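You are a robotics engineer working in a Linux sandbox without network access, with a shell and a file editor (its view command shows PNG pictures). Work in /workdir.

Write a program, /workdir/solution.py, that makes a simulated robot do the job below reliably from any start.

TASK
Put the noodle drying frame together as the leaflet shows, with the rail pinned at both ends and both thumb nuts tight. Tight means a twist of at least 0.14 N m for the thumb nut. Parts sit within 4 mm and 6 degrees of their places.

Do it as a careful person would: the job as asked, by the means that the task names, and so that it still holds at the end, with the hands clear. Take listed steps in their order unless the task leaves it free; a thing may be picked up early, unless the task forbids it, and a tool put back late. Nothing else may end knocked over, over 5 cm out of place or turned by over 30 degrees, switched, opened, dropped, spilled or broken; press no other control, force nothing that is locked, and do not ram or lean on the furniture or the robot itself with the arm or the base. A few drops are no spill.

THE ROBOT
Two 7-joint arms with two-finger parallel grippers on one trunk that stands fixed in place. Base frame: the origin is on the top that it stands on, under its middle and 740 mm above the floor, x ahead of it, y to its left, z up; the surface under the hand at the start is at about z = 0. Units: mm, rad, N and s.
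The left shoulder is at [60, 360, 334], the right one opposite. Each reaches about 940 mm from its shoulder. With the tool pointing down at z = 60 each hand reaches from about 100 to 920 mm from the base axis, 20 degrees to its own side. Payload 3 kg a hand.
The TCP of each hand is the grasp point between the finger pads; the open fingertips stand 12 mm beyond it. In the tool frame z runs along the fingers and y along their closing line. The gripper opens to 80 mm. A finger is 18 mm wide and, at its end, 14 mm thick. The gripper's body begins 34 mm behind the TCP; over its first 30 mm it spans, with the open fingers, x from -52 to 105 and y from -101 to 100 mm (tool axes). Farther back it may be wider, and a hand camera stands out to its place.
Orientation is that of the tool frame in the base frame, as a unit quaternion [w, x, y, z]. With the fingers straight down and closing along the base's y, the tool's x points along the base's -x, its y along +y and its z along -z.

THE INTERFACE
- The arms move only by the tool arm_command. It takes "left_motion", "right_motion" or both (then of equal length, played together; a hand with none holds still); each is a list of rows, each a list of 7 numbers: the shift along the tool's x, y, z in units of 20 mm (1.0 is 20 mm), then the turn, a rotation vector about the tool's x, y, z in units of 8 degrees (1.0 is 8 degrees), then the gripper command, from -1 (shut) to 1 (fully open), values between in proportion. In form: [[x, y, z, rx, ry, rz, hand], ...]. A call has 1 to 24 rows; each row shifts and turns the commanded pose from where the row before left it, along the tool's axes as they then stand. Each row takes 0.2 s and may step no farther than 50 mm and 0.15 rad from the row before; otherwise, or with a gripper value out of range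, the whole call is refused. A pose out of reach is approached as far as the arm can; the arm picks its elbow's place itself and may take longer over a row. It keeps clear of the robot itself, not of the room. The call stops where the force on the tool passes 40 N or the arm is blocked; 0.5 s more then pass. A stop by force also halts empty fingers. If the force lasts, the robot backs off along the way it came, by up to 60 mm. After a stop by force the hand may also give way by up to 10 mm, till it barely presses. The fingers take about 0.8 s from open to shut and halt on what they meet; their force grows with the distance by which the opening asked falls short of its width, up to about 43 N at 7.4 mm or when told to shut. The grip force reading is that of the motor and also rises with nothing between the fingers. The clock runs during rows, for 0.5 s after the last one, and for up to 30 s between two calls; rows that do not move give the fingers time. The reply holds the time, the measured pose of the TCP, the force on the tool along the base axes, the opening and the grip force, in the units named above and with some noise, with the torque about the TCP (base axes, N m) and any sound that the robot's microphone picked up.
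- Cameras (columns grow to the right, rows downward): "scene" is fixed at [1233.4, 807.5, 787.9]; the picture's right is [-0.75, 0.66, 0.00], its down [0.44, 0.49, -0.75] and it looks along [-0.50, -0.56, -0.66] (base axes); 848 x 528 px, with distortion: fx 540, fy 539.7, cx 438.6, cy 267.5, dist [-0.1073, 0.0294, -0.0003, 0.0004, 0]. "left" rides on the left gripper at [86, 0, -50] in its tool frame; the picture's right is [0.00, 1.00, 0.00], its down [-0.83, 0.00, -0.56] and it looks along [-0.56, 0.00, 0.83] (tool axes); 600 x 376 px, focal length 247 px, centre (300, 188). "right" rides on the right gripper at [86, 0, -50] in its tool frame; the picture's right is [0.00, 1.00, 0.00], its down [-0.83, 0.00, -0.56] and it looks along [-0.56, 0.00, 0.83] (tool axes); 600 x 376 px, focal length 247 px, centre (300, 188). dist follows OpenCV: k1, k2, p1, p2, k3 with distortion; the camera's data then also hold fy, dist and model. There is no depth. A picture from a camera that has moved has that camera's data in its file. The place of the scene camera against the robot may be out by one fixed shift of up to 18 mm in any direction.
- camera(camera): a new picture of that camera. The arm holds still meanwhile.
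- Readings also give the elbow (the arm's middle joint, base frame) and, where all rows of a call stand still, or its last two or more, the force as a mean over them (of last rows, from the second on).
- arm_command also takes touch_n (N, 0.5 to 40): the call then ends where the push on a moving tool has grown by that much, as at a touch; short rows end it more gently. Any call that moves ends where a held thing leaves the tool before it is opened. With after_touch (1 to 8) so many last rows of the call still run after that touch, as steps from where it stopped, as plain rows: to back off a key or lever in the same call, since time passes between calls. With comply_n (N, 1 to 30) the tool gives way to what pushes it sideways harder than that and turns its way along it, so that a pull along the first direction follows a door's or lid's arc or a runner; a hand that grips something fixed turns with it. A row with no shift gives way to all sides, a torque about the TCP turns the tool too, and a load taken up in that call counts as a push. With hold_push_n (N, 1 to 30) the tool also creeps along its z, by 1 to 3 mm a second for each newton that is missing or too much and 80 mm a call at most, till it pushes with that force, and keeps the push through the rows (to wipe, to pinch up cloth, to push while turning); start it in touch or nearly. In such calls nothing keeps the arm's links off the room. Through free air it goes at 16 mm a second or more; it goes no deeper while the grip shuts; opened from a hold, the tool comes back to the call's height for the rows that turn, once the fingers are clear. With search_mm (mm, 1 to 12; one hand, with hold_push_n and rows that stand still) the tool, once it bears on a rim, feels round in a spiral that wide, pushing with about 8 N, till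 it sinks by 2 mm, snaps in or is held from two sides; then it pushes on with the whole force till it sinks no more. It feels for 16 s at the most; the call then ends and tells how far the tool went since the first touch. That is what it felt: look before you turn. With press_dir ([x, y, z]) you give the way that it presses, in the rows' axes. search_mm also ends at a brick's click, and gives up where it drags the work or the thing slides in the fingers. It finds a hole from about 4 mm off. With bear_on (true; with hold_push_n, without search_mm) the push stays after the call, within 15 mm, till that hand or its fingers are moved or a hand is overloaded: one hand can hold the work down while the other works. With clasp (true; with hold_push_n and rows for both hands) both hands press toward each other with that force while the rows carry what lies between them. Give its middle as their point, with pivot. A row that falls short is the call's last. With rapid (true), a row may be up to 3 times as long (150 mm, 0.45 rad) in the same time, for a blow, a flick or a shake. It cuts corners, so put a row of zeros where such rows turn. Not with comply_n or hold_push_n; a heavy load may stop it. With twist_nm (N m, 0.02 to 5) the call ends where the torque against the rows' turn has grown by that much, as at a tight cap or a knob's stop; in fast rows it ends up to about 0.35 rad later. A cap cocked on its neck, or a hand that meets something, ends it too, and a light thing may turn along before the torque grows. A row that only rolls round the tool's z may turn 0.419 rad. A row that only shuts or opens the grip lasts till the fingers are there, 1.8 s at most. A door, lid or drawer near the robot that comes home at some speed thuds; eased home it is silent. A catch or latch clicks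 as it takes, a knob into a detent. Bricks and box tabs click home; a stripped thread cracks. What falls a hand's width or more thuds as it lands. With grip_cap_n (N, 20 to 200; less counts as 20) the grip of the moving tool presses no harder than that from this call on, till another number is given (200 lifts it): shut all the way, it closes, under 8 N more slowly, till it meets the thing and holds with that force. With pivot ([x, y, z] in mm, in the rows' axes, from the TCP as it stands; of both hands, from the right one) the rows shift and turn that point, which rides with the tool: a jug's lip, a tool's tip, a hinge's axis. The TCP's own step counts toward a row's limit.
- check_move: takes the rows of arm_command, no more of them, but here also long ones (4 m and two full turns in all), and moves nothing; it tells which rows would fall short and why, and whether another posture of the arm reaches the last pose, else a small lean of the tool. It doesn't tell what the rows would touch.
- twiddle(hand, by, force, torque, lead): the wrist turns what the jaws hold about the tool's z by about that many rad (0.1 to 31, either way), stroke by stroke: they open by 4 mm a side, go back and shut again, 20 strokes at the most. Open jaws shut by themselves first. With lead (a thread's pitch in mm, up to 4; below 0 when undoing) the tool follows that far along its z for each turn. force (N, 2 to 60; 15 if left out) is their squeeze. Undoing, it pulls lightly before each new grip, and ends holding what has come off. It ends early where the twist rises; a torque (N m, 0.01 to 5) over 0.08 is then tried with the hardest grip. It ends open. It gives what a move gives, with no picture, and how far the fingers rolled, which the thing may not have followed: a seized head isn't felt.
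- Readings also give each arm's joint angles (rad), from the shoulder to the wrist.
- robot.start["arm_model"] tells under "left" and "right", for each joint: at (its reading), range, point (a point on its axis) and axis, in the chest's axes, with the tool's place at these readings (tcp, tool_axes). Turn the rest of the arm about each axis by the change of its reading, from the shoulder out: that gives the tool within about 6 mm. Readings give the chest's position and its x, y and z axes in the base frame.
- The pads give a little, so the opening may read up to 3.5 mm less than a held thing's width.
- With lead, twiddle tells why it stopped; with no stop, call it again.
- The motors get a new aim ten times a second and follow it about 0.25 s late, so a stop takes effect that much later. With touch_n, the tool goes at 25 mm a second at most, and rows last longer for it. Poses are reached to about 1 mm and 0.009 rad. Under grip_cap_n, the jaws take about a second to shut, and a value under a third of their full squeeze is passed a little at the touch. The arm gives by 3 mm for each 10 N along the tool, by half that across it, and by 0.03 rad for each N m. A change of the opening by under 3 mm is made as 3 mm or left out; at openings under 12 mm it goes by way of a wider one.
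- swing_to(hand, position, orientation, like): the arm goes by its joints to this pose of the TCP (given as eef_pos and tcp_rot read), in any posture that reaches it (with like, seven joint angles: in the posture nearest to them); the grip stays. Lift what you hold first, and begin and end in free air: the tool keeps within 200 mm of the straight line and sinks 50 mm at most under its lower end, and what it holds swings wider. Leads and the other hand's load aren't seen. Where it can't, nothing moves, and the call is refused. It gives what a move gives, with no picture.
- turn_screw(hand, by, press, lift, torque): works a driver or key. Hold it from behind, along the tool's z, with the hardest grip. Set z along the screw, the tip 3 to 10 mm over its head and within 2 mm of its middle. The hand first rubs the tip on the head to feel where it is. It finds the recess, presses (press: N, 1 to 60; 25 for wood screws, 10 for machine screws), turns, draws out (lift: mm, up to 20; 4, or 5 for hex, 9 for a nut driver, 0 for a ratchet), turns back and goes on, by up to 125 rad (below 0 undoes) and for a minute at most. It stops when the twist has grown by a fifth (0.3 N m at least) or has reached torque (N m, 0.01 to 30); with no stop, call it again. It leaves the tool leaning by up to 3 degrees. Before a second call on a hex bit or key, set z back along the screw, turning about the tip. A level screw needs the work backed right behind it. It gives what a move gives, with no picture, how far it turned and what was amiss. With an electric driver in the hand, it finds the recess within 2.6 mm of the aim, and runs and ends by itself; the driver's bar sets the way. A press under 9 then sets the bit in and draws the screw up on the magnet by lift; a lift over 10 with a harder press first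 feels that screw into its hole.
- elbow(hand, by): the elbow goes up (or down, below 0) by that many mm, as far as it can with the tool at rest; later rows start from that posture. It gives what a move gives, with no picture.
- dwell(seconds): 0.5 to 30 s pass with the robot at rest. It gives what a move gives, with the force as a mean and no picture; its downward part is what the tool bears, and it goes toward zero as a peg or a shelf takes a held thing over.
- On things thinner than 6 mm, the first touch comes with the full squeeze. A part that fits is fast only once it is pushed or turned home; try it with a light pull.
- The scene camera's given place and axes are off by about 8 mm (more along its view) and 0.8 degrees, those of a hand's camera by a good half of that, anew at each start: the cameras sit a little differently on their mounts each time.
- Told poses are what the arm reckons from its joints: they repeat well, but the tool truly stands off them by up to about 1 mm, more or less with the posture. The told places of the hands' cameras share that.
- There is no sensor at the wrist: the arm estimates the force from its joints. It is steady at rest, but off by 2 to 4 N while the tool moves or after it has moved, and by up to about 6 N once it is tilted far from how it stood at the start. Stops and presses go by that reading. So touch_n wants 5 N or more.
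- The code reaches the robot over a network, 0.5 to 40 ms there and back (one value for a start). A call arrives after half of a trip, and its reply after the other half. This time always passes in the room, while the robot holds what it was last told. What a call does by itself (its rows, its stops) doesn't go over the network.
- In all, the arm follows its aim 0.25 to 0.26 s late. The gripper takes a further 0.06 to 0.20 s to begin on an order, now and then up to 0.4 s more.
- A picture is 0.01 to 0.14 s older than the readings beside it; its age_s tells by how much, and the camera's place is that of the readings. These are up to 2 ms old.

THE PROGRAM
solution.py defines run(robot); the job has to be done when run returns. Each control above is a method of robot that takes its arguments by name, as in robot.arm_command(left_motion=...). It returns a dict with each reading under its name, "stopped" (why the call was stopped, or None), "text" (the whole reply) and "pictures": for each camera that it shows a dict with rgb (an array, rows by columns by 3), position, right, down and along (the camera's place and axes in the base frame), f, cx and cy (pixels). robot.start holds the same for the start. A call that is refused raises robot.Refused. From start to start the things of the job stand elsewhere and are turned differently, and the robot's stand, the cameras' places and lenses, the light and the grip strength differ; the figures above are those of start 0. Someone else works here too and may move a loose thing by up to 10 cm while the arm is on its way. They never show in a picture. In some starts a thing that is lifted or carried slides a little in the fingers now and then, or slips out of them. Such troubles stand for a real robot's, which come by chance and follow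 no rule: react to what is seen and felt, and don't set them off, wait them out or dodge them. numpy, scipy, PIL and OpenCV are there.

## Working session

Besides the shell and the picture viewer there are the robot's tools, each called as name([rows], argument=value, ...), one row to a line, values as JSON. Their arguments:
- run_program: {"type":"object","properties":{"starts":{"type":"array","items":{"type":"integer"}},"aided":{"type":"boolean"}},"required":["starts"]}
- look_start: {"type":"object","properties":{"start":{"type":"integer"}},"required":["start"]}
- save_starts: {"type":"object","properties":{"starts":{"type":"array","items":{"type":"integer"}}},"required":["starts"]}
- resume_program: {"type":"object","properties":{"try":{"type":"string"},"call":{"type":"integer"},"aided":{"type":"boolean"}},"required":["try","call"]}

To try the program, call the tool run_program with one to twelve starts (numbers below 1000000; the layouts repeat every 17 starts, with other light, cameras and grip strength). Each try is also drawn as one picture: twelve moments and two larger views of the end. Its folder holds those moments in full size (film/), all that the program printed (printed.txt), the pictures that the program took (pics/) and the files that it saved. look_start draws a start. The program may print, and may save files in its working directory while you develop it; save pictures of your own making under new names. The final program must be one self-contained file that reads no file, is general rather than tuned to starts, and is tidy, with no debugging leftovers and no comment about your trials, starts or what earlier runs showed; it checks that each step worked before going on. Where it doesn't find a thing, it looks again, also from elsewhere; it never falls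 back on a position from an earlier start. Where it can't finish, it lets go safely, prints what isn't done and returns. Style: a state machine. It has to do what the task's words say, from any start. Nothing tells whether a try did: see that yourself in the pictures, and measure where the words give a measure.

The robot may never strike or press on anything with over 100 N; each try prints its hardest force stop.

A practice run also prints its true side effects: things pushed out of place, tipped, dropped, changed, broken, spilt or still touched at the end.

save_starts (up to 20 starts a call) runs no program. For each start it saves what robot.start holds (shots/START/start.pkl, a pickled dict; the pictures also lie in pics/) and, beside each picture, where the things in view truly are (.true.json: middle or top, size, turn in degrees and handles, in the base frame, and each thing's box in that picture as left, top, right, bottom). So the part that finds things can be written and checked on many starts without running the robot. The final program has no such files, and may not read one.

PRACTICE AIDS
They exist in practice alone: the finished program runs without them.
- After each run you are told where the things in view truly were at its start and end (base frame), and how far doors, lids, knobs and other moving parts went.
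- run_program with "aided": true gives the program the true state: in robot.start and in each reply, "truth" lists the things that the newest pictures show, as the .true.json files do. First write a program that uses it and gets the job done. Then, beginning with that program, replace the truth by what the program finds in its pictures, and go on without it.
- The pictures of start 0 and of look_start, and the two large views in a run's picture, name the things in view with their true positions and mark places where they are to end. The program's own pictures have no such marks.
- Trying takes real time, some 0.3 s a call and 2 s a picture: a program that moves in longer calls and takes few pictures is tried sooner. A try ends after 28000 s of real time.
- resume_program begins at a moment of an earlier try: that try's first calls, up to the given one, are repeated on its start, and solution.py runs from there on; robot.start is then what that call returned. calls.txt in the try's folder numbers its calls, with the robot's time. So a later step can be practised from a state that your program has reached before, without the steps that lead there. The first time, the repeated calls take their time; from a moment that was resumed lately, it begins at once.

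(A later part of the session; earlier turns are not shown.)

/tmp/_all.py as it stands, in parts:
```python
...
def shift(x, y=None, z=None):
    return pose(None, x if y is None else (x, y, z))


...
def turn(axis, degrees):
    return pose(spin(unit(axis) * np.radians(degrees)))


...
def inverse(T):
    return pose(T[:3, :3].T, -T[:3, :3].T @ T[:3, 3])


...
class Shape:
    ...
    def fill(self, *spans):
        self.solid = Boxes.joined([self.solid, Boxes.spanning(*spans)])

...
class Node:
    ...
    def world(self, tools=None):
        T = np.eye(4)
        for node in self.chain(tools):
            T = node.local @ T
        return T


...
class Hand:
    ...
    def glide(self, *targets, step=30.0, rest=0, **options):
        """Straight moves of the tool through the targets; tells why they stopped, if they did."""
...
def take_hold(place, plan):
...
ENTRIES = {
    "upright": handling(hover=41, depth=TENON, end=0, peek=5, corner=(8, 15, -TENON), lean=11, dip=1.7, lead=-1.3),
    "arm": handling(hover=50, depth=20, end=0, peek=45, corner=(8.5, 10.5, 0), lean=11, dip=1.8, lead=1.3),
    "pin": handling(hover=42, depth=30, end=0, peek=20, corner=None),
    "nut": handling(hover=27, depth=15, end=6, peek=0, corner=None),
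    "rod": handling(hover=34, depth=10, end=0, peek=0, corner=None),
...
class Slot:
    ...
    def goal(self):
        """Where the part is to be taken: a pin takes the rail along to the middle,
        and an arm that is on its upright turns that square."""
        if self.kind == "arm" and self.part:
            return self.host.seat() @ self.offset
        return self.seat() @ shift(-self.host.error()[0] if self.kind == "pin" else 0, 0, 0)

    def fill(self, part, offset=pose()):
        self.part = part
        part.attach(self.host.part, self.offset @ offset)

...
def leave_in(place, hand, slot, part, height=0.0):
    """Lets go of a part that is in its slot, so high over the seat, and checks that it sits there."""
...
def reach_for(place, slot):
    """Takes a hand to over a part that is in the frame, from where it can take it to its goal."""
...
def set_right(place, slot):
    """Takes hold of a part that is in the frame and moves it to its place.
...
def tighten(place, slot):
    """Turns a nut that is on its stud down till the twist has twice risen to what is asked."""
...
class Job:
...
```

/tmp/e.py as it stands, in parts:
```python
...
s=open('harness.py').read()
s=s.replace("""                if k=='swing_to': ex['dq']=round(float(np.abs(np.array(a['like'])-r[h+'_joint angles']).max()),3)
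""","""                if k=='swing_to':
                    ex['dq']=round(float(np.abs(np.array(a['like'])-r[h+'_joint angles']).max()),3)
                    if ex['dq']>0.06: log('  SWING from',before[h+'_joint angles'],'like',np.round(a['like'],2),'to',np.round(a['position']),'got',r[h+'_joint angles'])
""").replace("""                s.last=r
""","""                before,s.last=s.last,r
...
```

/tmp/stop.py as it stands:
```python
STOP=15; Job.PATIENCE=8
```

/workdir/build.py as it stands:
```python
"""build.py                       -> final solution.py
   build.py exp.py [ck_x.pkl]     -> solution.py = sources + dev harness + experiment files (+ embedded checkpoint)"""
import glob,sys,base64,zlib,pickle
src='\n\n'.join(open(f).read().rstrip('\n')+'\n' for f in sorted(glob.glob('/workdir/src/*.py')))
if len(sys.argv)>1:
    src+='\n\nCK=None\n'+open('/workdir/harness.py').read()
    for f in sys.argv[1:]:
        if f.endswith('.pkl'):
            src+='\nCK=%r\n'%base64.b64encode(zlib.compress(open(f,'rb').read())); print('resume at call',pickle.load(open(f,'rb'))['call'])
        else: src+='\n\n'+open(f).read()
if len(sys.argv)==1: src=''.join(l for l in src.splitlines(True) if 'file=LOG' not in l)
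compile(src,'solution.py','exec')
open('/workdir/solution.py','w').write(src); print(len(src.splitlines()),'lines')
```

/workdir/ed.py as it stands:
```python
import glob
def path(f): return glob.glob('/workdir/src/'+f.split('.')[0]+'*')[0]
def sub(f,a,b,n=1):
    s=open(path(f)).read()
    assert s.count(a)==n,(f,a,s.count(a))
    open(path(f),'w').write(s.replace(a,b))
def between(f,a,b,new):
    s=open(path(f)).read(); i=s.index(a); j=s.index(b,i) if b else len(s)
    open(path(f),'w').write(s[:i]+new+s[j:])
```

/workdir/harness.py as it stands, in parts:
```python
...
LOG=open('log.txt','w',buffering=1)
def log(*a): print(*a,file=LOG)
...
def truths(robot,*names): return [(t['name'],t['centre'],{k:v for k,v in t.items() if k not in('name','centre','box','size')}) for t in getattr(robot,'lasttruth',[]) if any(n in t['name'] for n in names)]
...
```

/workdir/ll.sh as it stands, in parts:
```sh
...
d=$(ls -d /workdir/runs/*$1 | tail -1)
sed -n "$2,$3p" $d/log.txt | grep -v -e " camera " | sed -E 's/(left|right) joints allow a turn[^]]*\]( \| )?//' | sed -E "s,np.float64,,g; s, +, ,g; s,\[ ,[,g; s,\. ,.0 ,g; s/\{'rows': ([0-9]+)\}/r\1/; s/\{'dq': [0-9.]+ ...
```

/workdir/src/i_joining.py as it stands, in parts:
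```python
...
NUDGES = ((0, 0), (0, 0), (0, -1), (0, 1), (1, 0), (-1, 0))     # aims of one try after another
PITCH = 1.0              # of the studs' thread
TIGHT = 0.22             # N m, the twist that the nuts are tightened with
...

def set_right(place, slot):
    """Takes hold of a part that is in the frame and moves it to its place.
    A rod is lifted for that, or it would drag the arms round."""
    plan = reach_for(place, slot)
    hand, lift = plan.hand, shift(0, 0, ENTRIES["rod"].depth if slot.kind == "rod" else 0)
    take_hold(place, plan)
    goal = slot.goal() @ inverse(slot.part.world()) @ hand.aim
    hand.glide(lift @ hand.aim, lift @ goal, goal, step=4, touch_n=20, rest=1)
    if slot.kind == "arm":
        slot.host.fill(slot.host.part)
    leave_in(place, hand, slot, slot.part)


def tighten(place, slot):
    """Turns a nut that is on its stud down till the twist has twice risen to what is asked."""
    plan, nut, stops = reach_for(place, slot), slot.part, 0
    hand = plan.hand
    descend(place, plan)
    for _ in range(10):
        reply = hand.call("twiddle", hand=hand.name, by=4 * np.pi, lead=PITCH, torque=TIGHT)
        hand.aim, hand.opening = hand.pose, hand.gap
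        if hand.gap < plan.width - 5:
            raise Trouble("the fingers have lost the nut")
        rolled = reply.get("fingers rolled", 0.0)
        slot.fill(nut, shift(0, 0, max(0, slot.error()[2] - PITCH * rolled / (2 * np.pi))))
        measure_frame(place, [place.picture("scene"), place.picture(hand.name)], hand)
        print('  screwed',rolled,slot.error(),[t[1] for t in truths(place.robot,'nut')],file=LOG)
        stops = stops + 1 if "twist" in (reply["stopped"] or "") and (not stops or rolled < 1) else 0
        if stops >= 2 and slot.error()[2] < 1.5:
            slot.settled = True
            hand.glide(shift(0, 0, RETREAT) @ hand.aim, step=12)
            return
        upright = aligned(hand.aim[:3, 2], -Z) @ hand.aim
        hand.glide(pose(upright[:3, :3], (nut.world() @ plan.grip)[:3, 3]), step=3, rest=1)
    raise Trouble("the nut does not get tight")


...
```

```bash
cd /workdir && cat > e_.py <<'EOF'
from ed import *
between('i_','def set_right(','def tighten(','''def set_right(place, slot):
    """Takes hold of a part that is in the frame and moves it to its place. A rod is lifted for that,
    or it would drag the arms round; an arm is turned through its play, which squares its upright."""
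    plan, part = reach_for(place, slot), slot.part
    print('  yaws before',[(t[0][-3:],t[1][1],t[2]['yaw']) for t in truths(place.robot,'plank','upright','arm','nut')],file=LOG)
    take_hold(place, plan)
    grip, way = inverse(part.world()) @ plan.hand.aim, []
    if slot.kind == "rod":
        way = [shift(0, 0, ENTRIES["rod"].depth) @ T for T in (part.world(), slot.goal())]
    elif slot.kind == "arm":
        way = [slot.goal() @ turn(Z, angle) for angle in (ARM_PLAY, ARM_PLAY, -ARM_PLAY, -ARM_PLAY)]
        slot.host.fill(slot.host.part)
    plan.hand.glide(*[T @ grip for T in way + [slot.goal()]], step=4, touch_n=20, rest=1)
    leave_in(place, plan.hand, slot, part)
    print('  yaws after',[(t[0][-3:],t[1][1],t[2]['yaw']) for t in truths(place.robot,'plank','upright','arm','nut')],file=LOG)


''')
sub('i_','''PITCH = 1.0              # of''','''ARM_PLAY = 2.8           # how far an arm turns on its tenon, either way
PITCH = 1.0              # of''')
EOF
python3 e_.py && cat > /tmp/exp.py <<'EOF'
_fin=Job.finish
def _finish(self):
    for slot in self.slots:
        if slot.kind=='arm' and slot is self.slots[5]:
            set_right(self.place,slot)
    for slot in self.slots:
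        if slot.kind=='nut':
            log('RETIGHTEN'); tighten(self.place,slot)
            set_right(self.place,next(s for s in self.slots if s.kind=='arm' and s.host is slot.host))
    _fin(self)
Job.finish=_finish
EOF
echo "STOP=9; Job.PATIENCE=2" > /tmp/stop.py; python3 build.py xj.py /tmp/stop.py /tmp/exp.py runs/036_start72/ck_09.pkl
```

```text
resume at call 553
2780 lines
```

resume_program(try="036_start72", call=553, aided=true)

```text
start 72: the program ran to its end; ended at 1319 s after 135 calls; force stops 0; side effects: none; picture: runs/038_start72/film.png
truly, at the start (base frame, mm): frame plank middle [385.0, -127.0, 14.0], turned -84.0 degrees; frame upright middle [439.0, 116.0, 8.0], turned 13.0 degrees; notched arm middle [420.0, 272.0, 11.0], turned 90.0 degrees; locking pin middle [519.0, 45.0, 24.0], turned -21.0 degrees; frame upright middle [447.0, 207.0, 8.0], turned 6.0 degrees; notched arm middle [288.0, 415.0, 11.0], turned 105.0 degrees; locking pin middle [598.0, 114.0, 24.0], turned -104.0 degrees; frame rail middle [502.0, -160.0, 10.0], turned 90.0 degrees; drying rod middle [425.0, -568.0, 16.0], turned -179.0 degrees; drying rod middle [424.0, -529.0, 16.0], turned -179.0 degrees; drying rod middle [423.0, -485.0, 16.0], turned -179.0 degrees; drying rod middle [422.0, -443.0, 16.0], turned -179.0 degrees; drying rod middle [421.0, -401.0, 16.0], turned -179.0 degrees; drying rod middle [420.0, -359.0, 16.0], turned -179.0 degrees; thumb nut middle [583.0, -216.0, 8.0], turned 2.0 degrees; thumb nut middle [584.0, -148.0, 8.0], turned -72.0 degrees
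truly, at the end (base frame, mm): frame plank middle [384.0, -127.0, 14.0], turned -84.0 degrees; frame upright middle [395.0, -241.0, 118.0], turned 96.0 degrees; notched arm middle [373.0, -12.0, 209.0], turned 96.0 degrees; locking pin middle [370.0, 7.0, 101.0], turned 154.0 degrees; frame upright middle [373.0, -12.0, 118.0], turned -85.0 degrees; notched arm middle [395.0, -241.0, 209.0], turned -84.0 degrees; locking pin middle [397.0, -259.0, 101.0], turned -118.0 degrees; frame rail middle [384.0, -126.0, 97.0], turned 96.0 degrees; drying rod middle [425.0, -568.0, 16.0], turned -179.0 degrees; drying rod middle [424.0, -529.0, 16.0], turned -179.0 degrees; drying rod middle [423.0, -485.0, 16.0], turned -179.0 degrees; drying rod middle [422.0, -443.0, 16.0], turned -179.0 degrees; drying rod middle [421.0, -401.0, 16.0], turned -179.0 degrees; drying rod middle [420.0, -359.0, 16.0], turned -179.0 degrees; thumb nut middle [373.0, -12.0, 228.0], turned -3.0 degrees; thumb nut middle [395.0, -241.0, 228.0], turned -96.0 degrees
Not done: rod, rod, rod, rod, rod, rod
```

```bash
cd /workdir; grep -e yaws -e RETIGHTEN -e "screwed" -e "seated arm" -e TROUBLE -e "REACH" -e "touch_n': 20" runs/038_start72/log.txt | sed -E "s/ +/ /g; s/np.float64//g; s/'//g; s/\.0,/,/g; s/\.0\)/)/g" | cut -c1-190
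```

```text
REACH nut right 0.4 [0.03 0.04 6.88] [ -0.06 -0.1 16. -103.22 -147.4 -1.32]
 screwed 12.566 [-0.01 0.05 5.03] [[373, -12, 232.0], [396, -241, 228.0]]
 screwed 12.566 [-0.03 -0.01 3. ] [[373, -12, 230.0], [396, -241, 228.0]]
 screwed 12.566 [-0.01 0.1 1.11] [[373, -12, 228.0], [396, -241, 228.0]]
 screwed 0.035 [-0.03 0.04 1.03] [[373, -12, 228.0], [396, -241, 228.0]]
 screwed 0.035 [-0.09 0.03 0.98] [[373, -12, 228.0], [396, -241, 228.0]]
REACH arm right 0.86 [ 0.18 -0.28 0.38] [ -0. 0.01 17. 127.25 127.25 -0.05]
 yaws before [(ank, -127, -84), (ght, -241, 94), (arm, -12, 94), (ght, -12, -86), (arm, -241, -87), (nut, -12, -4), (nut, -241, -98)]
#589 t=1163.7 arm_c r [372.5, -11.8, 215.5] F[-2.8, -0.2, 5.9] gap 27.7 {touch_n: 20, rows: 12} 
seated arm [ 0.01 -0.25 1.1 0.13 0.07 0.1 ] host [116.03 -0.14 28.15 -0.08 -0.04 -0.02]
 yaws after [(ank, -127, -84), (ght, -241, 94), (arm, -12, 96), (ght, -13, -84), (arm, -241, -87), (nut, -13, -2), (nut, -241, -98)]
REACH arm left 0.73 [0.05 0.4 0.26] [ -0.02 -0.02 17. -127.07 127.07 0.06]
 yaws before [(ank, -127, -84), (ght, -241, 94), (arm, -12, 96), (ght, -13, -84), (arm, -241, -87), (nut, -13, -2), (nut, -241, -98)]
#610 t=1193.2 arm_c l [395.5, -243, 215.6] F[0.6, -0.6, 1.8] gap 27.7 {touch_n: 20, rows: 12} 
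seated arm [ 0.02 0.32 0.66 -0.21 -0.23 0.14] host [-115.97 0.09 28.13 0.33 0.09 -0.19]
 yaws after [(ank, -127, -84), (ght, -241, 95), (arm, -12, 96), (ght, -13, -84), (arm, -242, -84), (nut, -13, -2), (nut, -241, -97)]
RETIGHTEN
REACH nut left 0.55 [ 0.07 -0.08 1.33] [ -0.01 0.1 16. 147.01 -102.94 0.75]
 screwed 0.209 [-0.02 -0.06 1.2 ] [[373, -13, 228.0], [396, -241, 228.0]]
 screwed 0.017 [ 0.01 -0.07 1.13] [[373, -13, 228.0], [396, -241, 228.0]]
REACH arm left 0.52 [0. 0.46 0.27] [ 0.03 0.01 17. 127.11 -127.11 -0.21]
 yaws before [(ank, -127, -84), (ght, -241, 94), (arm, -12, 96), (ght, -13, -84), (arm, -241, -86), (nut, -13, -2), (nut, -241, -98)]
#636 t=1239.7 arm_c l [395.3, -243.6, 216.3] F[0.1, 1.4, 2.7] gap 27.7 {touch_n: 20, rows: 12} 
seated arm [ 0.17 0.39 0.85 -0.25 -0.12 -0.02] host [-115.88 0.04 28.15 0.34 0.12 -0.02]
 yaws after [(ank, -127, -84), (ght, -241, 96), (arm, -12, 96), (ght, -12, -84), (arm, -241, -84), (nut, -12, -2), (nut, -241, -96)]
RETIGHTEN
REACH nut right 0.71 [-0.15 0.03 1.1 ] [ -0.06 -0.01 16. -31.18 176.85 0.05]
 screwed 0.035 [-0.15 -0.05 0.68] [[373, -12, 228.0], [395, -241, 228.0]]
 screwed 0.017 [-0.14 -0.09 0.62] [[373, -12, 228.0], [395, -241, 228.0]]
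REACH arm right 0.69 [-0.28 0.44 0.1 ] [ 0.02 0.02 17. 127.09 -127.09 -0.09]
 yaws before [(ank, -127, -84), (ght, -241, 96), (arm, -12, 93), (ght, -12, -86), (arm, -241, -84), (nut, -12, -4), (nut, -241, -96)]
#672 t=1304.3 arm_c r [372.4, -12.2, 215.4] F[0, -0.3, 1.1] gap 27.7 {touch_n: 20, rows: 13} 
seated arm [-0.06 0.29 0.45 -0.17 0.03 0.02] host [115.93 0.14 28.15 0.35 -0.12 -0.14]
 yaws after [(ank, -127, -84), (ght, -241, 96), (arm, -12, 96), (ght, -12, -85), (arm, -241, -84), (nut, -12, -3), (nut, -241, -96)]
```

```bash
cd /workdir && ls && cat go.sh && grep -n "ASTRAY" -r src | head -20 && wc -l src/*
```

```text
ba.pkl
build.py
dev.py
e1.py
e2.py
e3.py
e_.py
ed.py
geo.py
go.sh
harness.py
lg.sh
lib0.py
lint.py
ll.sh
m.py
mont.py
nutviews.pkl
off.py
pics
runs
shots
sm.sh
solution.py
src
start0
sv.py
t1.py
t10.py
t11.py
t12.py
t13.py
t14.py
t15.py
t16.py
t17.py
t18.py
t2.py
t3.py
t4.py
t5.py
t6.py
t7.py
t8.py
t9.py
t_.py
t_near.py
t_plan.py
t_x.py
v
x1.py
x2.py
x3.py
x4.py
x5.py
x6.py
xj.py
#!/bin/bash
# go.sh STOP [ck.pkl] [PATIENCE]
cd /workdir; echo "STOP=$1; Job.PATIENCE=${3:-2}" > /tmp/stop.py; python3 build.py xj.py /tmp/stop.py ${2#-}
src/i_joining.py:36:ASTRAY = 2.7             # how far from its place a part is set right
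src/j_job.py:120:            if slot.part and length(slot.error()) > ASTRAY and HANDLING[slot.kind].seated and slot.corrections < 4:
src/j_job.py:121:                print('ASTRAY',slot.kind,slot.error(),file=LOG)
   179 src/a_geometry.py
   271 src/b_shapes.py
   230 src/c_fitting.py
   277 src/d_finding.py
   241 src/e_arm.py
   118 src/f_hands.py
   282 src/g_cell.py
   381 src/h_picking.py
   485 src/i_joining.py
   143 src/j_job.py
  2607 total
```

```bash
cd /workdir && cat src/j_job*
```

```text
# ----------------------------------------------------------------------------
# The job as a state machine: each state does one step and returns the next state
# ----------------------------------------------------------------------------

class Job:
    PATIENCE = 8        # troubles in a row after which the job is given up
    STEPS = 400         # and states in all

    def __init__(self, robot):
        self.robot, self.place = robot, Workplace(robot)
        self.slots, self.slot, self.plan = [], None, None
        self.troubles, self.inspected = 0, False

    def run(self, state):
        for _ in range(self.STEPS):
            try:
                print('STATE',state.__name__,file=LOG)
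                state = state()
            except (Trouble, self.robot.Refused) as trouble:
                print(f"Trouble: {trouble}.")
                print('TROUBLE',trouble,file=LOG)
                self.troubles += 1
                state = self.recover if self.troubles <= self.PATIENCE else None
            if not state:
                break
        self.finish()

    def holder(self):
        return next((hand for hand in self.place.hands.values() if hand.load), None)

    def survey(self):
        self.place.survey(self.troubles)
        self.slots, self.troubles = frame_slots(self.place.plank), 0
        return self.choose

    def choose(self):
        """Decides what is to be done next."""
        place, empty = self.place, [slot for slot in self.slots if not slot.part]
        if self.holder():
            return self.join if self.slot in empty and self.troubles < 2 else self.put_aside
        if place.last_seen is not None or any(place.missing(slot.kind) for slot in empty):
            place.seek()
        self.slot = next((slot for slot in self.slots if slot.part and not slot.settled), None)
        if self.slot:
            return self.settle
        if not empty:
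            return None if self.inspected else self.inspect
        self.plan = empty == self.slots and len(place.moved) < 10 and plan_fetching(place)
        if not self.plan:
            self.plan, self.slot = plan_step(place, [slot for slot in empty if slot.kind == empty[0].kind])
        print('PLAN',self.plan.part.kind,self.plan.hand.name,round(self.plan.cost,2),self.plan.part.local[:3,3],six(self.plan.grip),self.plan.rest is not None and self.plan.rest[:3,3],'cpu',round(_time.process_time(),1),file=LOG)
        return self.pick

    def pick(self):
        pick_up(self.place, self.plan)
        return self.join if self.slot else self.relay

    def relay(self):
        set_down(self.place, self.holder(), [self.plan.rest])
        return self.choose

    def put_aside(self):
        if self.holder():
            put_aside(self.place, self.holder())
        return self.choose

    def join(self):
        place, hand, slot = self.place, self.holder(), self.slot
        self.inspected = False
        place.park(place.other(hand))
        check_grip(place, hand, [place.picture(hand.name)])
        if slot.kind == "rail":
            thread_rail(place, hand, slot)
        else:
            lower_into(place, hand, slot)
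            leave_in(place, hand, slot, hand.load, ENTRIES[slot.kind].end)
        self.troubles = 0
        return self.choose

    def settle(self):
        """Tightens a nut, which leaves the arm under it askew, or sets another part right."""
        self.inspected = False
        if self.slot.kind == "nut":
            tighten(self.place, self.slot)
            next(slot for slot in self.slots if slot.kind == "arm" and slot.host is self.slot.host).settled = False
        else:
            self.slot.settled = True
            self.slot.corrections += 1
            set_right(self.place, self.slot)
        self.troubles = 0
        return self.choose

    def check_hands(self):
        """Gives up what has slipped out of the fingers, and opens them where they are shut on something else."""
        self.place.read(self.robot.dwell(seconds=1))
        for hand in self.place.hands.values():
            if hand.load and hand.gap < 3:
                self.place.forget(hand.load)
                hand.load = None
            elif hand.load:
                hand.held_width = min(hand.held_width, hand.gap + 3)
            elif hand.opening == 0 and hand.gap > 3:
                hand.set_fingers(hand.gap + 8)

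    def recover(self):
        """Frees the hands after a trouble; then all is looked at afresh."""
        self.check_hands()
        if not self.slots:
            return self.survey
        self.place.unseen = Boxes()
        for hand in self.place.hands.values():
            if not hand.load and not hand.parked:
                self.place.back_off(hand)
        return self.inspect

    def inspect(self):
        """Looks the frame over and marks what has to be set right."""
        inspect_frame(self.place, self.slots)
        for slot in self.slots:
            if slot.part and length(slot.error()) > ASTRAY and HANDLING[slot.kind].seated and slot.corrections < 4:
                print('ASTRAY',slot.kind,slot.error(),file=LOG)
                slot.settled = False
        self.inspected = True
        return self.choose

    def finish(self):
        """Puts down what is still held, clears the hands away and tells how far the job is done."""
        parking = [functools.partial(self.place.park, hand) for hand in self.place.hands.values()]
        for step in [self.check_hands, self.put_aside, *parking, self.put_aside, *parking]:
            try:
                step()
            except (Trouble, self.robot.Refused) as trouble:
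                print(f"Trouble: {trouble}.")
        undone = [slot.kind for slot in self.slots if not (slot.part and slot.settled and length(slot.error()) < 4)]
        if undone or not self.slots:
            print("Not done:", ", ".join(undone) or "all of it")
        else:
            print("The frame is together." if self.inspected else "Not done: the last check of the frame")


def run(robot):
    job = Job(robot)
    job.run(job.survey)
```

```bash
cd /workdir && cat src/i_joining.py
```

```text
# ----------------------------------------------------------------------------
# Putting parts into the frame
# ----------------------------------------------------------------------------

# Leeway of the plank on the table and of each part in its place; only views of the whole frame move a rod along
PLAY = {
    "plank": (1.5, 1.5, 0.7, 0.05, 0.05, 0.4),
    "upright": (0.4, 0.4, 0.4, 1, 1, 1),
    "rail": (1.5, 0.8, 0.5, 1, 0.3, 0.3),
    "pin": (0.5, 0.5, 0.5, 1, 1, 0.1),
    "arm": (0.4, 0.4, 0.4, 1, 1, 1.2),
    "nut": (0.3, 0.3, 1, 0.5, 0.5, 0.1),
    "rod": (0.01, 1.5, 1, 0.1, 0.4, 0.5),
}

# How far the parts that have more leeway than a fit takes up may have shifted between two looks
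SLACK = {"plank": (24, 24, 0, 0, 0, 6), "upright": (0, 0, 0, 1.5, 2, 0), "rail": (5, 0, 0, 0, 0, 0),
         "arm": (0, 0, 0, 0, 0, 6)}

# Heights over the seat at which the part is looked at (hover), starts to go in (depth) and
# stops (end); peek: how far it is held aside at first to show its place; corner: the corner
# that goes in first, leaning by lean degrees, dip deep and aside by lead, before it is slid
# home and set straight
ENTRIES = {
    "upright": handling(hover=41, depth=TENON, end=0, peek=5, corner=(8, 15, -TENON), lean=11, dip=1.7, lead=-1.3),
    "arm": handling(hover=50, depth=20, end=0, peek=45, corner=(8.5, 10.5, 0), lean=11, dip=1.8, lead=1.3),
    "pin": handling(hover=42, depth=30, end=0, peek=20, corner=None),
    "nut": handling(hover=27, depth=15, end=6, peek=0, corner=None),
    "rod": handling(hover=34, depth=10, end=0, peek=0, corner=None),
}
PIVOTING = (0.7, 0.3, 0.7, 0.25, 1.5, 0.25)                     # leeway of the rail or a pin in the fingers
NUDGES = ((0, 0), (0, 0), (0, -1), (0, 1), (1, 0), (-1, 0))     # aims of one try after another
ARM_PLAY = 2.8           # how far an arm turns on its tenon, either way
PITCH = 1.0              # of the studs' thread
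TIGHT = 0.22             # N m, the twist that the nuts are tightened with
ASTRAY = 2.7             # how far from its place a part is set right
AWKWARD = 3.5            # cost of a plan that is worth avoiding
RAIL_SHORT = 22.0        # how far short of its place the rail's first stroke ends


class Slot:
    """A place in the frame: on which other place's part it sits, and where."""

    def __init__(self, kind, host, offset):
        self.kind, self.host, self.offset, self.part = kind, host, offset, None
        self.settled = False        # the part needs no more sliding or turning
        self.corrections = 0

    def seat(self):
        return self.host.part.world() @ self.offset

    def goal(self):
        """Where the part is to be taken: a pin takes the rail along to the middle,
        and an arm that is on its upright turns that square."""
        if self.kind == "arm" and self.part:
            return self.host.seat() @ self.offset
        return self.seat() @ shift(-self.host.error()[0] if self.kind == "pin" else 0, 0, 0)

    def fill(self, part, offset=pose()):
        self.part = part
        part.attach(self.host.part, self.offset @ offset)

    def error(self):
        """How far the part stands from its place; a rod's height, which pictures overstate, counts by half."""
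        return (inverse(self.offset) @ self.part.local)[:3, 3] * (1, 1, 0.5 if self.kind == "rod" else 1)


def frame_slots(plank):
    """The places in the leaflet's order."""
    base = SimpleNamespace(part=plank)
    uprights = [Slot("upright", base, shift(side * POST_X, 0, PLANK_TOP)) for side in both(1)]
    rail = Slot("rail", base, shift(0, 0, PLANK_TOP + WINDOW))
    height = PLANK_TOP + SHOULDER + NOTCH_FLOOR + ROD_RADIUS
    return (uprights + [rail] + [Slot("pin", rail, shift(side * PIN_X, 0, 8)) for side in both(1)]
            + [Slot("arm", host, shift(0, 0, SHOULDER)) for host in uprights]
            + [Slot("nut", host, shift(0, 0, SHOULDER + ARM_TOP)) for host in uprights]
            + [Slot("rod", base, shift(0, y, height)) for y in NOTCHES])


def with_riders(place, part):
    return [part] + [other for other in place.parts if other.rides_on(part)]


def measure_frame(place, views, hand=None, wider=None):
    """Fits the frame as far as it is built, and what the hand holds, to the views."""
    plank, frame = place.plank, with_riders(place, place.plank)
    for part in frame:
        if part.kind in ("rail", "rod"):
            part.anchor = part.anchor @ shift((inverse(part.anchor) @ part.local)[0, 3], 0, 0)
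    free = {part: PLAY[part.kind] for part in frame}
    if hand and hand.load:
        free[hand.load] = IN_HAND
    free.update(wider or {})
    parts = list(free)
    free.update(onlookers(views, hand))
    plank.local = levelled(plank.local)

    def poses():
        return {node: (node.local, node.anchor) for node in free}

    def restore(saved):
        for node in free:
            node.local, node.anchor = saved[node]

    before = poses()
    result = fit(views, parts, free, place.parts)
    for part in (part for part in frame if part.kind in SLACK):
        group, fitted, enough = with_riders(place, part), poses(), 0.95 if part.kind == "rail" else 0.82
        if result.under(enough, part) or result.under(enough, *group):
            search(views, part, place.parts, SLACK[part.kind])
            if np.allclose(part.local, fitted[part][0]):
                continue
            if part.kind == "rail":
                part.anchor = part.local
            second = fit(views, parts, free, place.parts)
            if second.amount(*parts) > result.amount(*parts) + 1 + 0.04 * result.expected(*group):
                print('SHIFTED',part.kind,six(fitted[part][0]),six(part.local),round(result.amount(*parts)),round(second.amount(*parts)),file=LOG)
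                result = second
            else:
                restore(fitted)
    if result.under(0.5, *frame):
        print('LOST FRAME',shares(result),file=LOG)
        restore(before)
        raise Trouble("the frame is not where it was")
    return result


def entry_paths(kind):
    """The ways in, as poses of the part relative to its seat: from where it is looked
    at, over the rim, and on till it sits."""
    e, paths = ENTRIES[kind], []
    for sx, sy in itertools.product(both(1), both(1)) if e.corner else ((1, 1), (-1, 1)):
        start = [shift(-sx * e.peek, 0, e.hover), shift(0, 0, e.hover)]
        if not e.corner:
            paths.append(start + [shift(0, 0, e.depth + rise) for rise in (3, -4, -7)] + [shift(0, 0, e.end)])
            continue

        def leaning(share, aside, height):
            lean = pose(spin(np.radians(e.lean * share) * np.array([-sy, sx, 0])))
            return shift(sx * aside, sy * aside, e.depth + height) @ about(np.multiply(e.corner, (sx, sy, 1)), lean)

        home = -np.sign(e.lead)
        paths.append(start + [leaning(1, e.lead, 4), leaning(1, e.lead, -e.dip), leaning(1, home * 1.3, -e.dip),
                              leaning(0.5, home * 1.3, -e.dip - 1), leaning(0, home * 1.2, -e.dip - 3),
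                              leaning(0, home, -e.dip - 7), shift(sx * home * 0.7, sy * home * 0.7, 0)])
    return paths


def paths_to(slot):
    if slot.kind == "rail":
        stroke = np.linspace(-RAIL_END - POST_X - 45, -RAIL_SHORT, 8)
        return [[slot.seat() @ S @ shift(x, 0, 0) for x in stroke] for S in END_FOR_END]
    return [[slot.goal() @ T for T in path] for path in entry_paths(slot.kind)]


def foresee(place, kind):
    """The workplace as it will be when a kind of part is due, and that kind's slots."""
    future, slots = copy.copy(place), frame_slots(place.plank)
    earlier = list(itertools.takewhile(lambda slot: slot.kind != kind, slots))
    for slot in earlier:
        slot.fill(Part(slot.kind, pose()))
    future.parts = [p for p in place.parts if all(p.kind != s.kind for s in earlier)] + [s.part for s in earlier]
    return future, [slot for slot in slots if slot.kind == kind]


def pairings(place, slots):
    """Shares loose parts out among slots: (part, slot, plan), without a plan where it is out of reach."""
    parts = place.loose(slots[0].kind)
    plans = [[plan_pick(place, part, paths_to(slot)) for slot in slots] for part in parts]
    costs = np.reshape([[plan.cost if plan else 30.0 for plan in row] for row in plans], (len(parts), len(slots)))
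    return [(parts[i], slots[j], plans[i][j]) for i, j in zip(*linear_sum_assignment(costs))]


def plan_clearing(place, parts):
    """A way to move aside another part that lies close to these."""
    wanted = Boxes.joined([part.shape.hull.moved(part.local) for part in parts])
    gaps = {part: part.shape.hull.moved(part.local).gaps(wanted, 60).min()
            for part in place.loose() if part not in parts and part.kind != "block"}
    return plan_move(place, sorted((part for part in gaps if gaps[part] < 60), key=gaps.get))


def plan_fetching(place):
    """A way to move out, before the frame is in the way, a part that would be hard to reach."""
    for kind in ("nut", "pin", "arm", "rail"):
        future, slots = foresee(place, kind)
        for part, slot, direct in pairings(future, slots):
            cost = direct.cost if direct else np.inf
            hemmed_in = kind == "nut" and part.shape.hull.moved(part.local).gaps(place.site(), 130).min() < 130
            if part in place.moved or (cost < AWKWARD and not hemmed_in):
                continue
            print('FETCH',kind,cost,hemmed_in,file=LOG)
            plan = plan_relay(place, part, paths_to(slot), future, max(cost - 1, AWKWARD - 1))
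            if not plan and not direct and not any(pick_options(future, part, HANDLING[kind].moving)):
                plan = plan_move(place, [part]) or plan_clearing(place, [part])
            if plan:
                return plan
    return None


def plan_step(place, slots):
    """The way to fill one of the slots, the harder of two first, else to make that possible."""
    kind = slots[0].kind
    for first in range(0, len(slots), 2):
        ready = [(plan, slot) for _, slot, plan in pairings(place, slots[first:first + 2]) if plan]
        if ready:
            return (min if len(slots) > 2 else max)(ready, key=lambda pair: pair[0].cost)
    for slot, part in itertools.product(slots[:2], place.loose(kind)):
        plan = plan_relay(place, part, paths_to(slot))
        if plan:
            return plan, None
    plan = plan_move(place, place.loose(kind)) or plan_clearing(place, place.loose(kind))
    if not plan:
        place.felt = Boxes()
        raise Trouble(f"no {kind} can be taken to its place")
    return plan, None


def lower_into(place, hand, slot):
    """Brings the held part to its slot and sets it in from above. The other hand watches
    a pin, whose head hides its tip from the hand's own camera, and any second try."""
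    part, entry = hand.load, ENTRIES[slot.kind]
    path = entry_paths(slot.kind)[bring(place, hand, paths_to(slot))]
    planned, foot = part.local, part.shape.edges[:, 2].min()

    def tools(poses, aside=pose()):
        return [slot.goal() @ T @ aside @ inverse(part.local) for T in poses]

    def height():
        return (inverse(slot.seat()) @ hand.pose @ part.local)[2, 3]

    for attempt, nudge in enumerate(NUDGES):
        if (attempt or slot.kind == "pin") and place.other(hand).parked:
            spots = np.array([carry(slot.goal() @ T, foot * Z) for T in (path[0], path[2])])
            place.watch(hand, spots, tools(path) + [tools(path)[-1] @ shift(0, 0, -RETREAT)])
        views = place.close_views()
        if not check_grip(place, hand, views) or apart(planned, part.local)[1] > 12:
            raise Trouble(f"the {part.kind} does not sit in the fingers as it should")
        result = measure_frame(place, views, hand, {part: PIVOTING} if slot.kind == "pin" else None)
        if result.under(0.4, *with_riders(place, slot.host.part)):
            raise Trouble(f"the place of the {part.kind} is not where it should be")
        off_centre = (inverse(slot.goal()) @ slot.seat())[0, 3]
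        aside = shift(*nudge, 0) @ about(10 * Z, pose(spin(-off_centre / (SHANK + 10) * Y)))
        print('  aim inhand',six(part.local),'host',six(slot.host.part.local),file=LOG)
        if hand.glide(*tools(path[1:3], aside), step=10, rest=1):
            hand.glide(tools(path)[0], step=10)
            raise Trouble(f"the {part.kind} does not get to its place")
        print('  over',(inverse(slot.seat()) @ hand.pose @ part.local)[:3,3].round(1),hand.force,file=LOG)
        stopped = hand.glide(*tools(path[3:-2], aside), *tools(path[-2:-1]), step=1.6, touch_n=12)
        print('entered',slot.kind,bool(stopped),(inverse(slot.seat()) @ hand.pose @ part.local)[:3,3].round(1),hand.force,file=LOG)
        if not stopped and height() < path[-2][2, 3] + 1.5:
            hand.glide(shift(0, 0, -0.8) @ tools(path)[-1], step=4, touch_n=10)
            print('home',(inverse(slot.seat()) @ hand.pose @ part.local)[:3,3].round(1),hand.force,file=LOG)
            if height() < entry.end + 2.5:
                return
        hand.glide(shift(0, 0, entry.hover - height()) @ hand.aim, tools(path)[0], step=8)
        hand.aim = hand.pose        # a stop under load leaves the commanded pose unknown
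    raise Trouble(f"the {slot.kind} does not go in")


def leave_in(place, hand, slot, part, height=0.0):
    """Lets go of a part that is in its slot, so high over the seat, and checks that it sits there."""
    if slot.kind == "pin":
        slot.host.fill(slot.host.part)
    slot.fill(part, shift(0, 0, height))
    slot.settled = slot.kind != "nut"
    let_go(hand, 5 if slot.kind == "rod" else 10)
    hand.open()
    views = place.close_views() + [place.picture("scene")]
    result = measure_frame(place, views, hand, {part: np.add(PLAY[part.kind], (0, 0, 2, 0, 0, 0))})
    print('seated',part.kind,six(inverse(slot.offset)@part.local),'host',six(slot.host.part.local),file=LOG)
    if result.under(0.5, part) or length(slot.error() - height * Z) > 4.5:
        raise Trouble(f"the {part.kind} does not sit in its place")


def reach_for(place, slot):
    """Takes a hand to over a part that is in the frame, from where it can take it to its goal."""
    part, plans = slot.part, []
    for plan in pick_options(place, part, HANDLING[slot.kind].seated):
        end = slot.goal() @ plan.grip
        route = [part.world() @ plan.grip, end, end @ shift(0, 0, -RETREAT)]
        plan.cost += best_route(plan.hand.arm, [route], plan.opening, place.obstacles([part]), plan.joints)[0]
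        plans += [plan] if np.isfinite(plan.cost) else []
    if not plans:
        raise NoRoom(f"no hand can get at the {slot.kind} in the frame")
    plan = min(plans, key=lambda plan: plan.cost)
    approach(place, plan)
    if measure_frame(place, [place.picture(plan.hand.name), place.picture("scene")], plan.hand).under(0.5, part):
        raise Trouble(f"the {slot.kind} is not where it was")
    print('REACH',slot.kind,plan.hand.name,round(plan.cost,2),slot.error(),six(plan.grip),file=LOG)
    return plan


def set_right(place, slot):
    """Takes hold of a part that is in the frame and moves it to its place. A rod is lifted for that,
    or it would drag the arms round; an arm is turned through its play, which squares its upright."""
    plan, part = reach_for(place, slot), slot.part
    print('  yaws before',[(t[0][-3:],t[1][1],t[2]['yaw']) for t in truths(place.robot,'plank','upright','arm','nut')],file=LOG)
    take_hold(place, plan)
    grip, way = inverse(part.world()) @ plan.hand.aim, []
    if slot.kind == "rod":
        way = [shift(0, 0, ENTRIES["rod"].depth) @ T for T in (part.world(), slot.goal())]
    elif slot.kind == "arm":
        way = [slot.goal() @ turn(Z, angle) for angle in (ARM_PLAY, ARM_PLAY, -ARM_PLAY, -ARM_PLAY)]
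        slot.host.fill(slot.host.part)
    plan.hand.glide(*[T @ grip for T in way + [slot.goal()]], step=4, touch_n=20, rest=1)
    leave_in(place, plan.hand, slot, part)
    print('  yaws after',[(t[0][-3:],t[1][1],t[2]['yaw']) for t in truths(place.robot,'plank','upright','arm','nut')],file=LOG)


def tighten(place, slot):
    """Turns a nut that is on its stud down till the twist has twice risen to what is asked."""
    plan, nut, stops = reach_for(place, slot), slot.part, 0
    hand = plan.hand
    descend(place, plan)
    for _ in range(10):
        reply = hand.call("twiddle", hand=hand.name, by=4 * np.pi, lead=PITCH, torque=TIGHT)
        hand.aim, hand.opening = hand.pose, hand.gap
        if hand.gap < plan.width - 5:
            raise Trouble("the fingers have lost the nut")
        rolled = reply.get("fingers rolled", 0.0)
        slot.fill(nut, shift(0, 0, max(0, slot.error()[2] - PITCH * rolled / (2 * np.pi))))
        measure_frame(place, [place.picture("scene"), place.picture(hand.name)], hand)
        print('  screwed',rolled,slot.error(),[t[1] for t in truths(place.robot,'nut')],file=LOG)
        stops = stops + 1 if "twist" in (reply["stopped"] or "") and (not stops or rolled < 1) else 0
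        if stops >= 2 and slot.error()[2] < 1.5:
            slot.settled = True
            hand.glide(shift(0, 0, RETREAT) @ hand.aim, step=12)
            return
        upright = aligned(hand.aim[:3, 2], -Z) @ hand.aim
        hand.glide(pose(upright[:3, :3], (nut.world() @ plan.grip)[:3, 3]), step=3, rest=1)
    raise Trouble("the nut does not get tight")


def thread_rail(place, hand, slot):
    """Slides the held rail through both windows while the other hand watches."""
    part, watcher = hand.load, place.other(hand)
    way = END_FOR_END[bring(place, hand, paths_to(slot))]

    def watch_from_far_end():
        line = slot.seat() @ way
        place.unseen = part.shape.hull.moved(line)
        place.aim_camera(watcher, line[:3, 3], [slanted(heading(-line[:3, 0]) + aside, slant)
                                                for aside in (-55, -35, 35, 55) for slant in (75, 60)], 300)
        place.unseen = Boxes()

    def watch_from_side(face):
        line = slot.seat() @ way
        place.watch(hand, carry(line, [(face - 6, 0, z) for z in both(10)]),
                    [shift(x * line[:3, 0]) @ hand.aim for x in (0, 25, 50)])

    def rail_at(x=None):
        """The point of the rail's axis that is so far along its place, else its tip."""
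        rail = inverse(slot.seat() @ way) @ hand.pose @ part.local
        return carry(rail, (RAIL_END if x is None else x - rail[0, 3]) * X)

    def look():
        views = place.close_views() + [place.picture("scene")]
        check_grip(place, hand, views)
        measure_frame(place, views, hand, {part: PIVOTING})
        part.anchor = part.local
        print('  look tip',rail_at(),'w1',rail_at(-POST_X)[1:],'inhand',six(part.local),'plank',six(place.plank.local),file=LOG)

    def move_tip(*tip):
        """Once the rail is well through the first window, it is steered about that."""
        bearing = np.r_[-POST_X, np.clip(rail_at(-POST_X)[1:], -2, 2)]
        rail = shift(tip) @ aligned(X, tip - bearing if tip[0] > 0 else X) @ shift(-RAIL_END, 0, 0)
        return hand.glide(slot.seat() @ way @ rail @ inverse(part.local), step=8, rest=1)

    def slides_to(*tip):
        """Moves the tip on; tells whether the frame stayed where it was."""
        before = place.plank.local
        stopped = move_tip(*tip)
        look()
        return not stopped and length((place.plank.local - before)[:2, 3]) < 2.5

    def lined_up(face, goal):
        """Brings the tip up to a window till it arrives at the goal; tells where it was aimed for that."""
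        aim = goal
        for _ in range(4):
            slides_to(face - 20, *aim)
            slides_to(face - 6, *aim)
            miss = rail_at()[1:] - goal
            if length(miss) < 0.9:
                break
            aim = aim - 0.7 * miss
        return aim

    def passes(face):
        for attempt, nudge in enumerate(NUDGES):
            if attempt == 1:
                move_tip(face - 20, 0, 0)
                watch_from_side(face)
            if slides_to(face + 11, *lined_up(face, 1.5 * np.array(nudge))):
                if attempt and face < 0:
                    watch_from_far_end()
                return True
        return False

    watch_from_far_end()
    try:
        look()
        if not (passes(-POST_X - 8) and all(slides_to(x, 0, 0) or slides_to(x + 5, 0, 0) for x in (-70, -20, 35))
                and passes(POST_X - 8)):
            raise Trouble("the rail does not go through the windows")
    except Trouble:
        move_tip(-POST_X - 45, 0, 0)
        raise
    move_tip(RAIL_END - RAIL_SHORT, 0, 0)
    slot.fill(part, way @ shift(-RAIL_SHORT, 0, 0) @ way)
    slot.settled = False
    let_go(hand, 14)


# ----------------------------------------------------------------------------
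# Checking the frame
# ----------------------------------------------------------------------------

def look_at_frame(place):
    """Pictures of the frame from over both of its ends and from the scene camera."""
    frame, views = place.plank.local, []
    for side in both(1):
        outward = side * frame[:3, 0]
        directions = [slanted(heading(-outward) + aside, slant) for aside in (-40, 0, 40) for slant in (25, 40)]
        for hand in sorted(place.hands.values(), key=lambda h: (h.parked, -h.side * outward[1])):
            with contextlib.suppress(NoRoom):
                place.park(place.other(hand))
                views.append(place.view_of(hand, carry(frame, (side * 40, 0, 170)), directions, 300))
                break
    return views + [place.picture("scene")]


def locate_frame(place, views):
    """Finds the plank, with all that is on it, also where it has been moved."""
    plank, before, frame = place.plank, place.plank.local, with_riders(place, place.plank)

    def share():
        return fit(views, frame, {plank: FLAT}, place.parts).share(*frame)

    trials = [(share(), plank.local)]
    if trials[0][0] < 0.7:
        others = [part for part in place.parts if part not in frame]
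        seen = [T for view in views for _, T in guesses(view, plank.shape, pose(), around(before, 150), others, 2)]
        for T in [before] + seen:
            plank.local = T if T[:3, 0] @ before[:3, 0] > 0 else T @ turn(Z, 180)
            search(views, plank, place.parts, (30, 30, 0, 0, 0, 5))
            trials.append((share(), plank.local))
        print('LOCATE',six(before),[(round(t[0],2),six(t[1])[[0,1,5]].tolist()) for t in trials],file=LOG)
    score, plank.local = max(trials, key=lambda trial: trial[0])
    if score < 0.5:
        plank.local = before
        raise Trouble("the plank is not in view")


def inspect_frame(place, slots):
    """Measures the frame afresh. Empties the slots that have lost their parts, and fills
    those in which a missing part turns out to be."""
    height = max(corners(p.shape.hull.moved(p.world()))[..., 2].max() for p in with_riders(place, place.plank))
    room = Boxes.spanning((both(210), both(160), (0, height))).moved(place.plank.local)
    place.unseen = Boxes.joined([slab(50), room])
    views = look_at_frame(place)
    place.unseen = Boxes()
    locate_frame(place, views)
    for slot in slots:
        if slot.part and slot.kind in ("rod", "rail"):
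            search(views, slot.part, place.parts, (45, 0, 0, 0, 0, 0))
    result = measure_frame(place, views, wider={p: (2, *PLAY["rod"][1:]) for p in place.built() if p.kind == "rod"})
    place.check_loose(views)
    print('  skew',[round(six(inverse(place.plank.local)@s.part.world())[5],2) for s in slots if s.part and s.kind in ('upright','arm')],file=LOG)
    for slot in reversed(slots):
        if slot.part and len(with_riders(place, slot.part)) == 1:
            colour, shown = colour_fit(views, slot.part, place.parts)
            print('  inspect',slot.kind,six(inverse(slot.offset)@slot.part.local),round(result.share(slot.part),2),round(result.amount(slot.part)),np.round([colour,shown],2),file=LOG)
            if shown > 0.3 and (colour < 0.25 or result.under(0.25 / colour, slot.part)):
                place.forget(slot.part)
                slot.part = None
    for slot in slots:
        if not slot.part and slot.host.part and place.missing(slot.kind):
            part = Part(slot.kind, slot.offset, slot.host.part)
            along, up = 45 * (slot.kind in ("rod", "rail")), 7 * (slot.kind == "nut")
            search(views, part, place.parts, (along, 0, up, 0, 0, 0))
            if merit(views, part, place.parts, PLAY[slot.kind]) > 0.75:
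                print('FOUND IN SLOT',slot.kind,file=LOG)
                slot.fill(part, inverse(slot.offset) @ part.local)
                slot.settled = slot.kind != "nut"
                place.parts.append(part)
```

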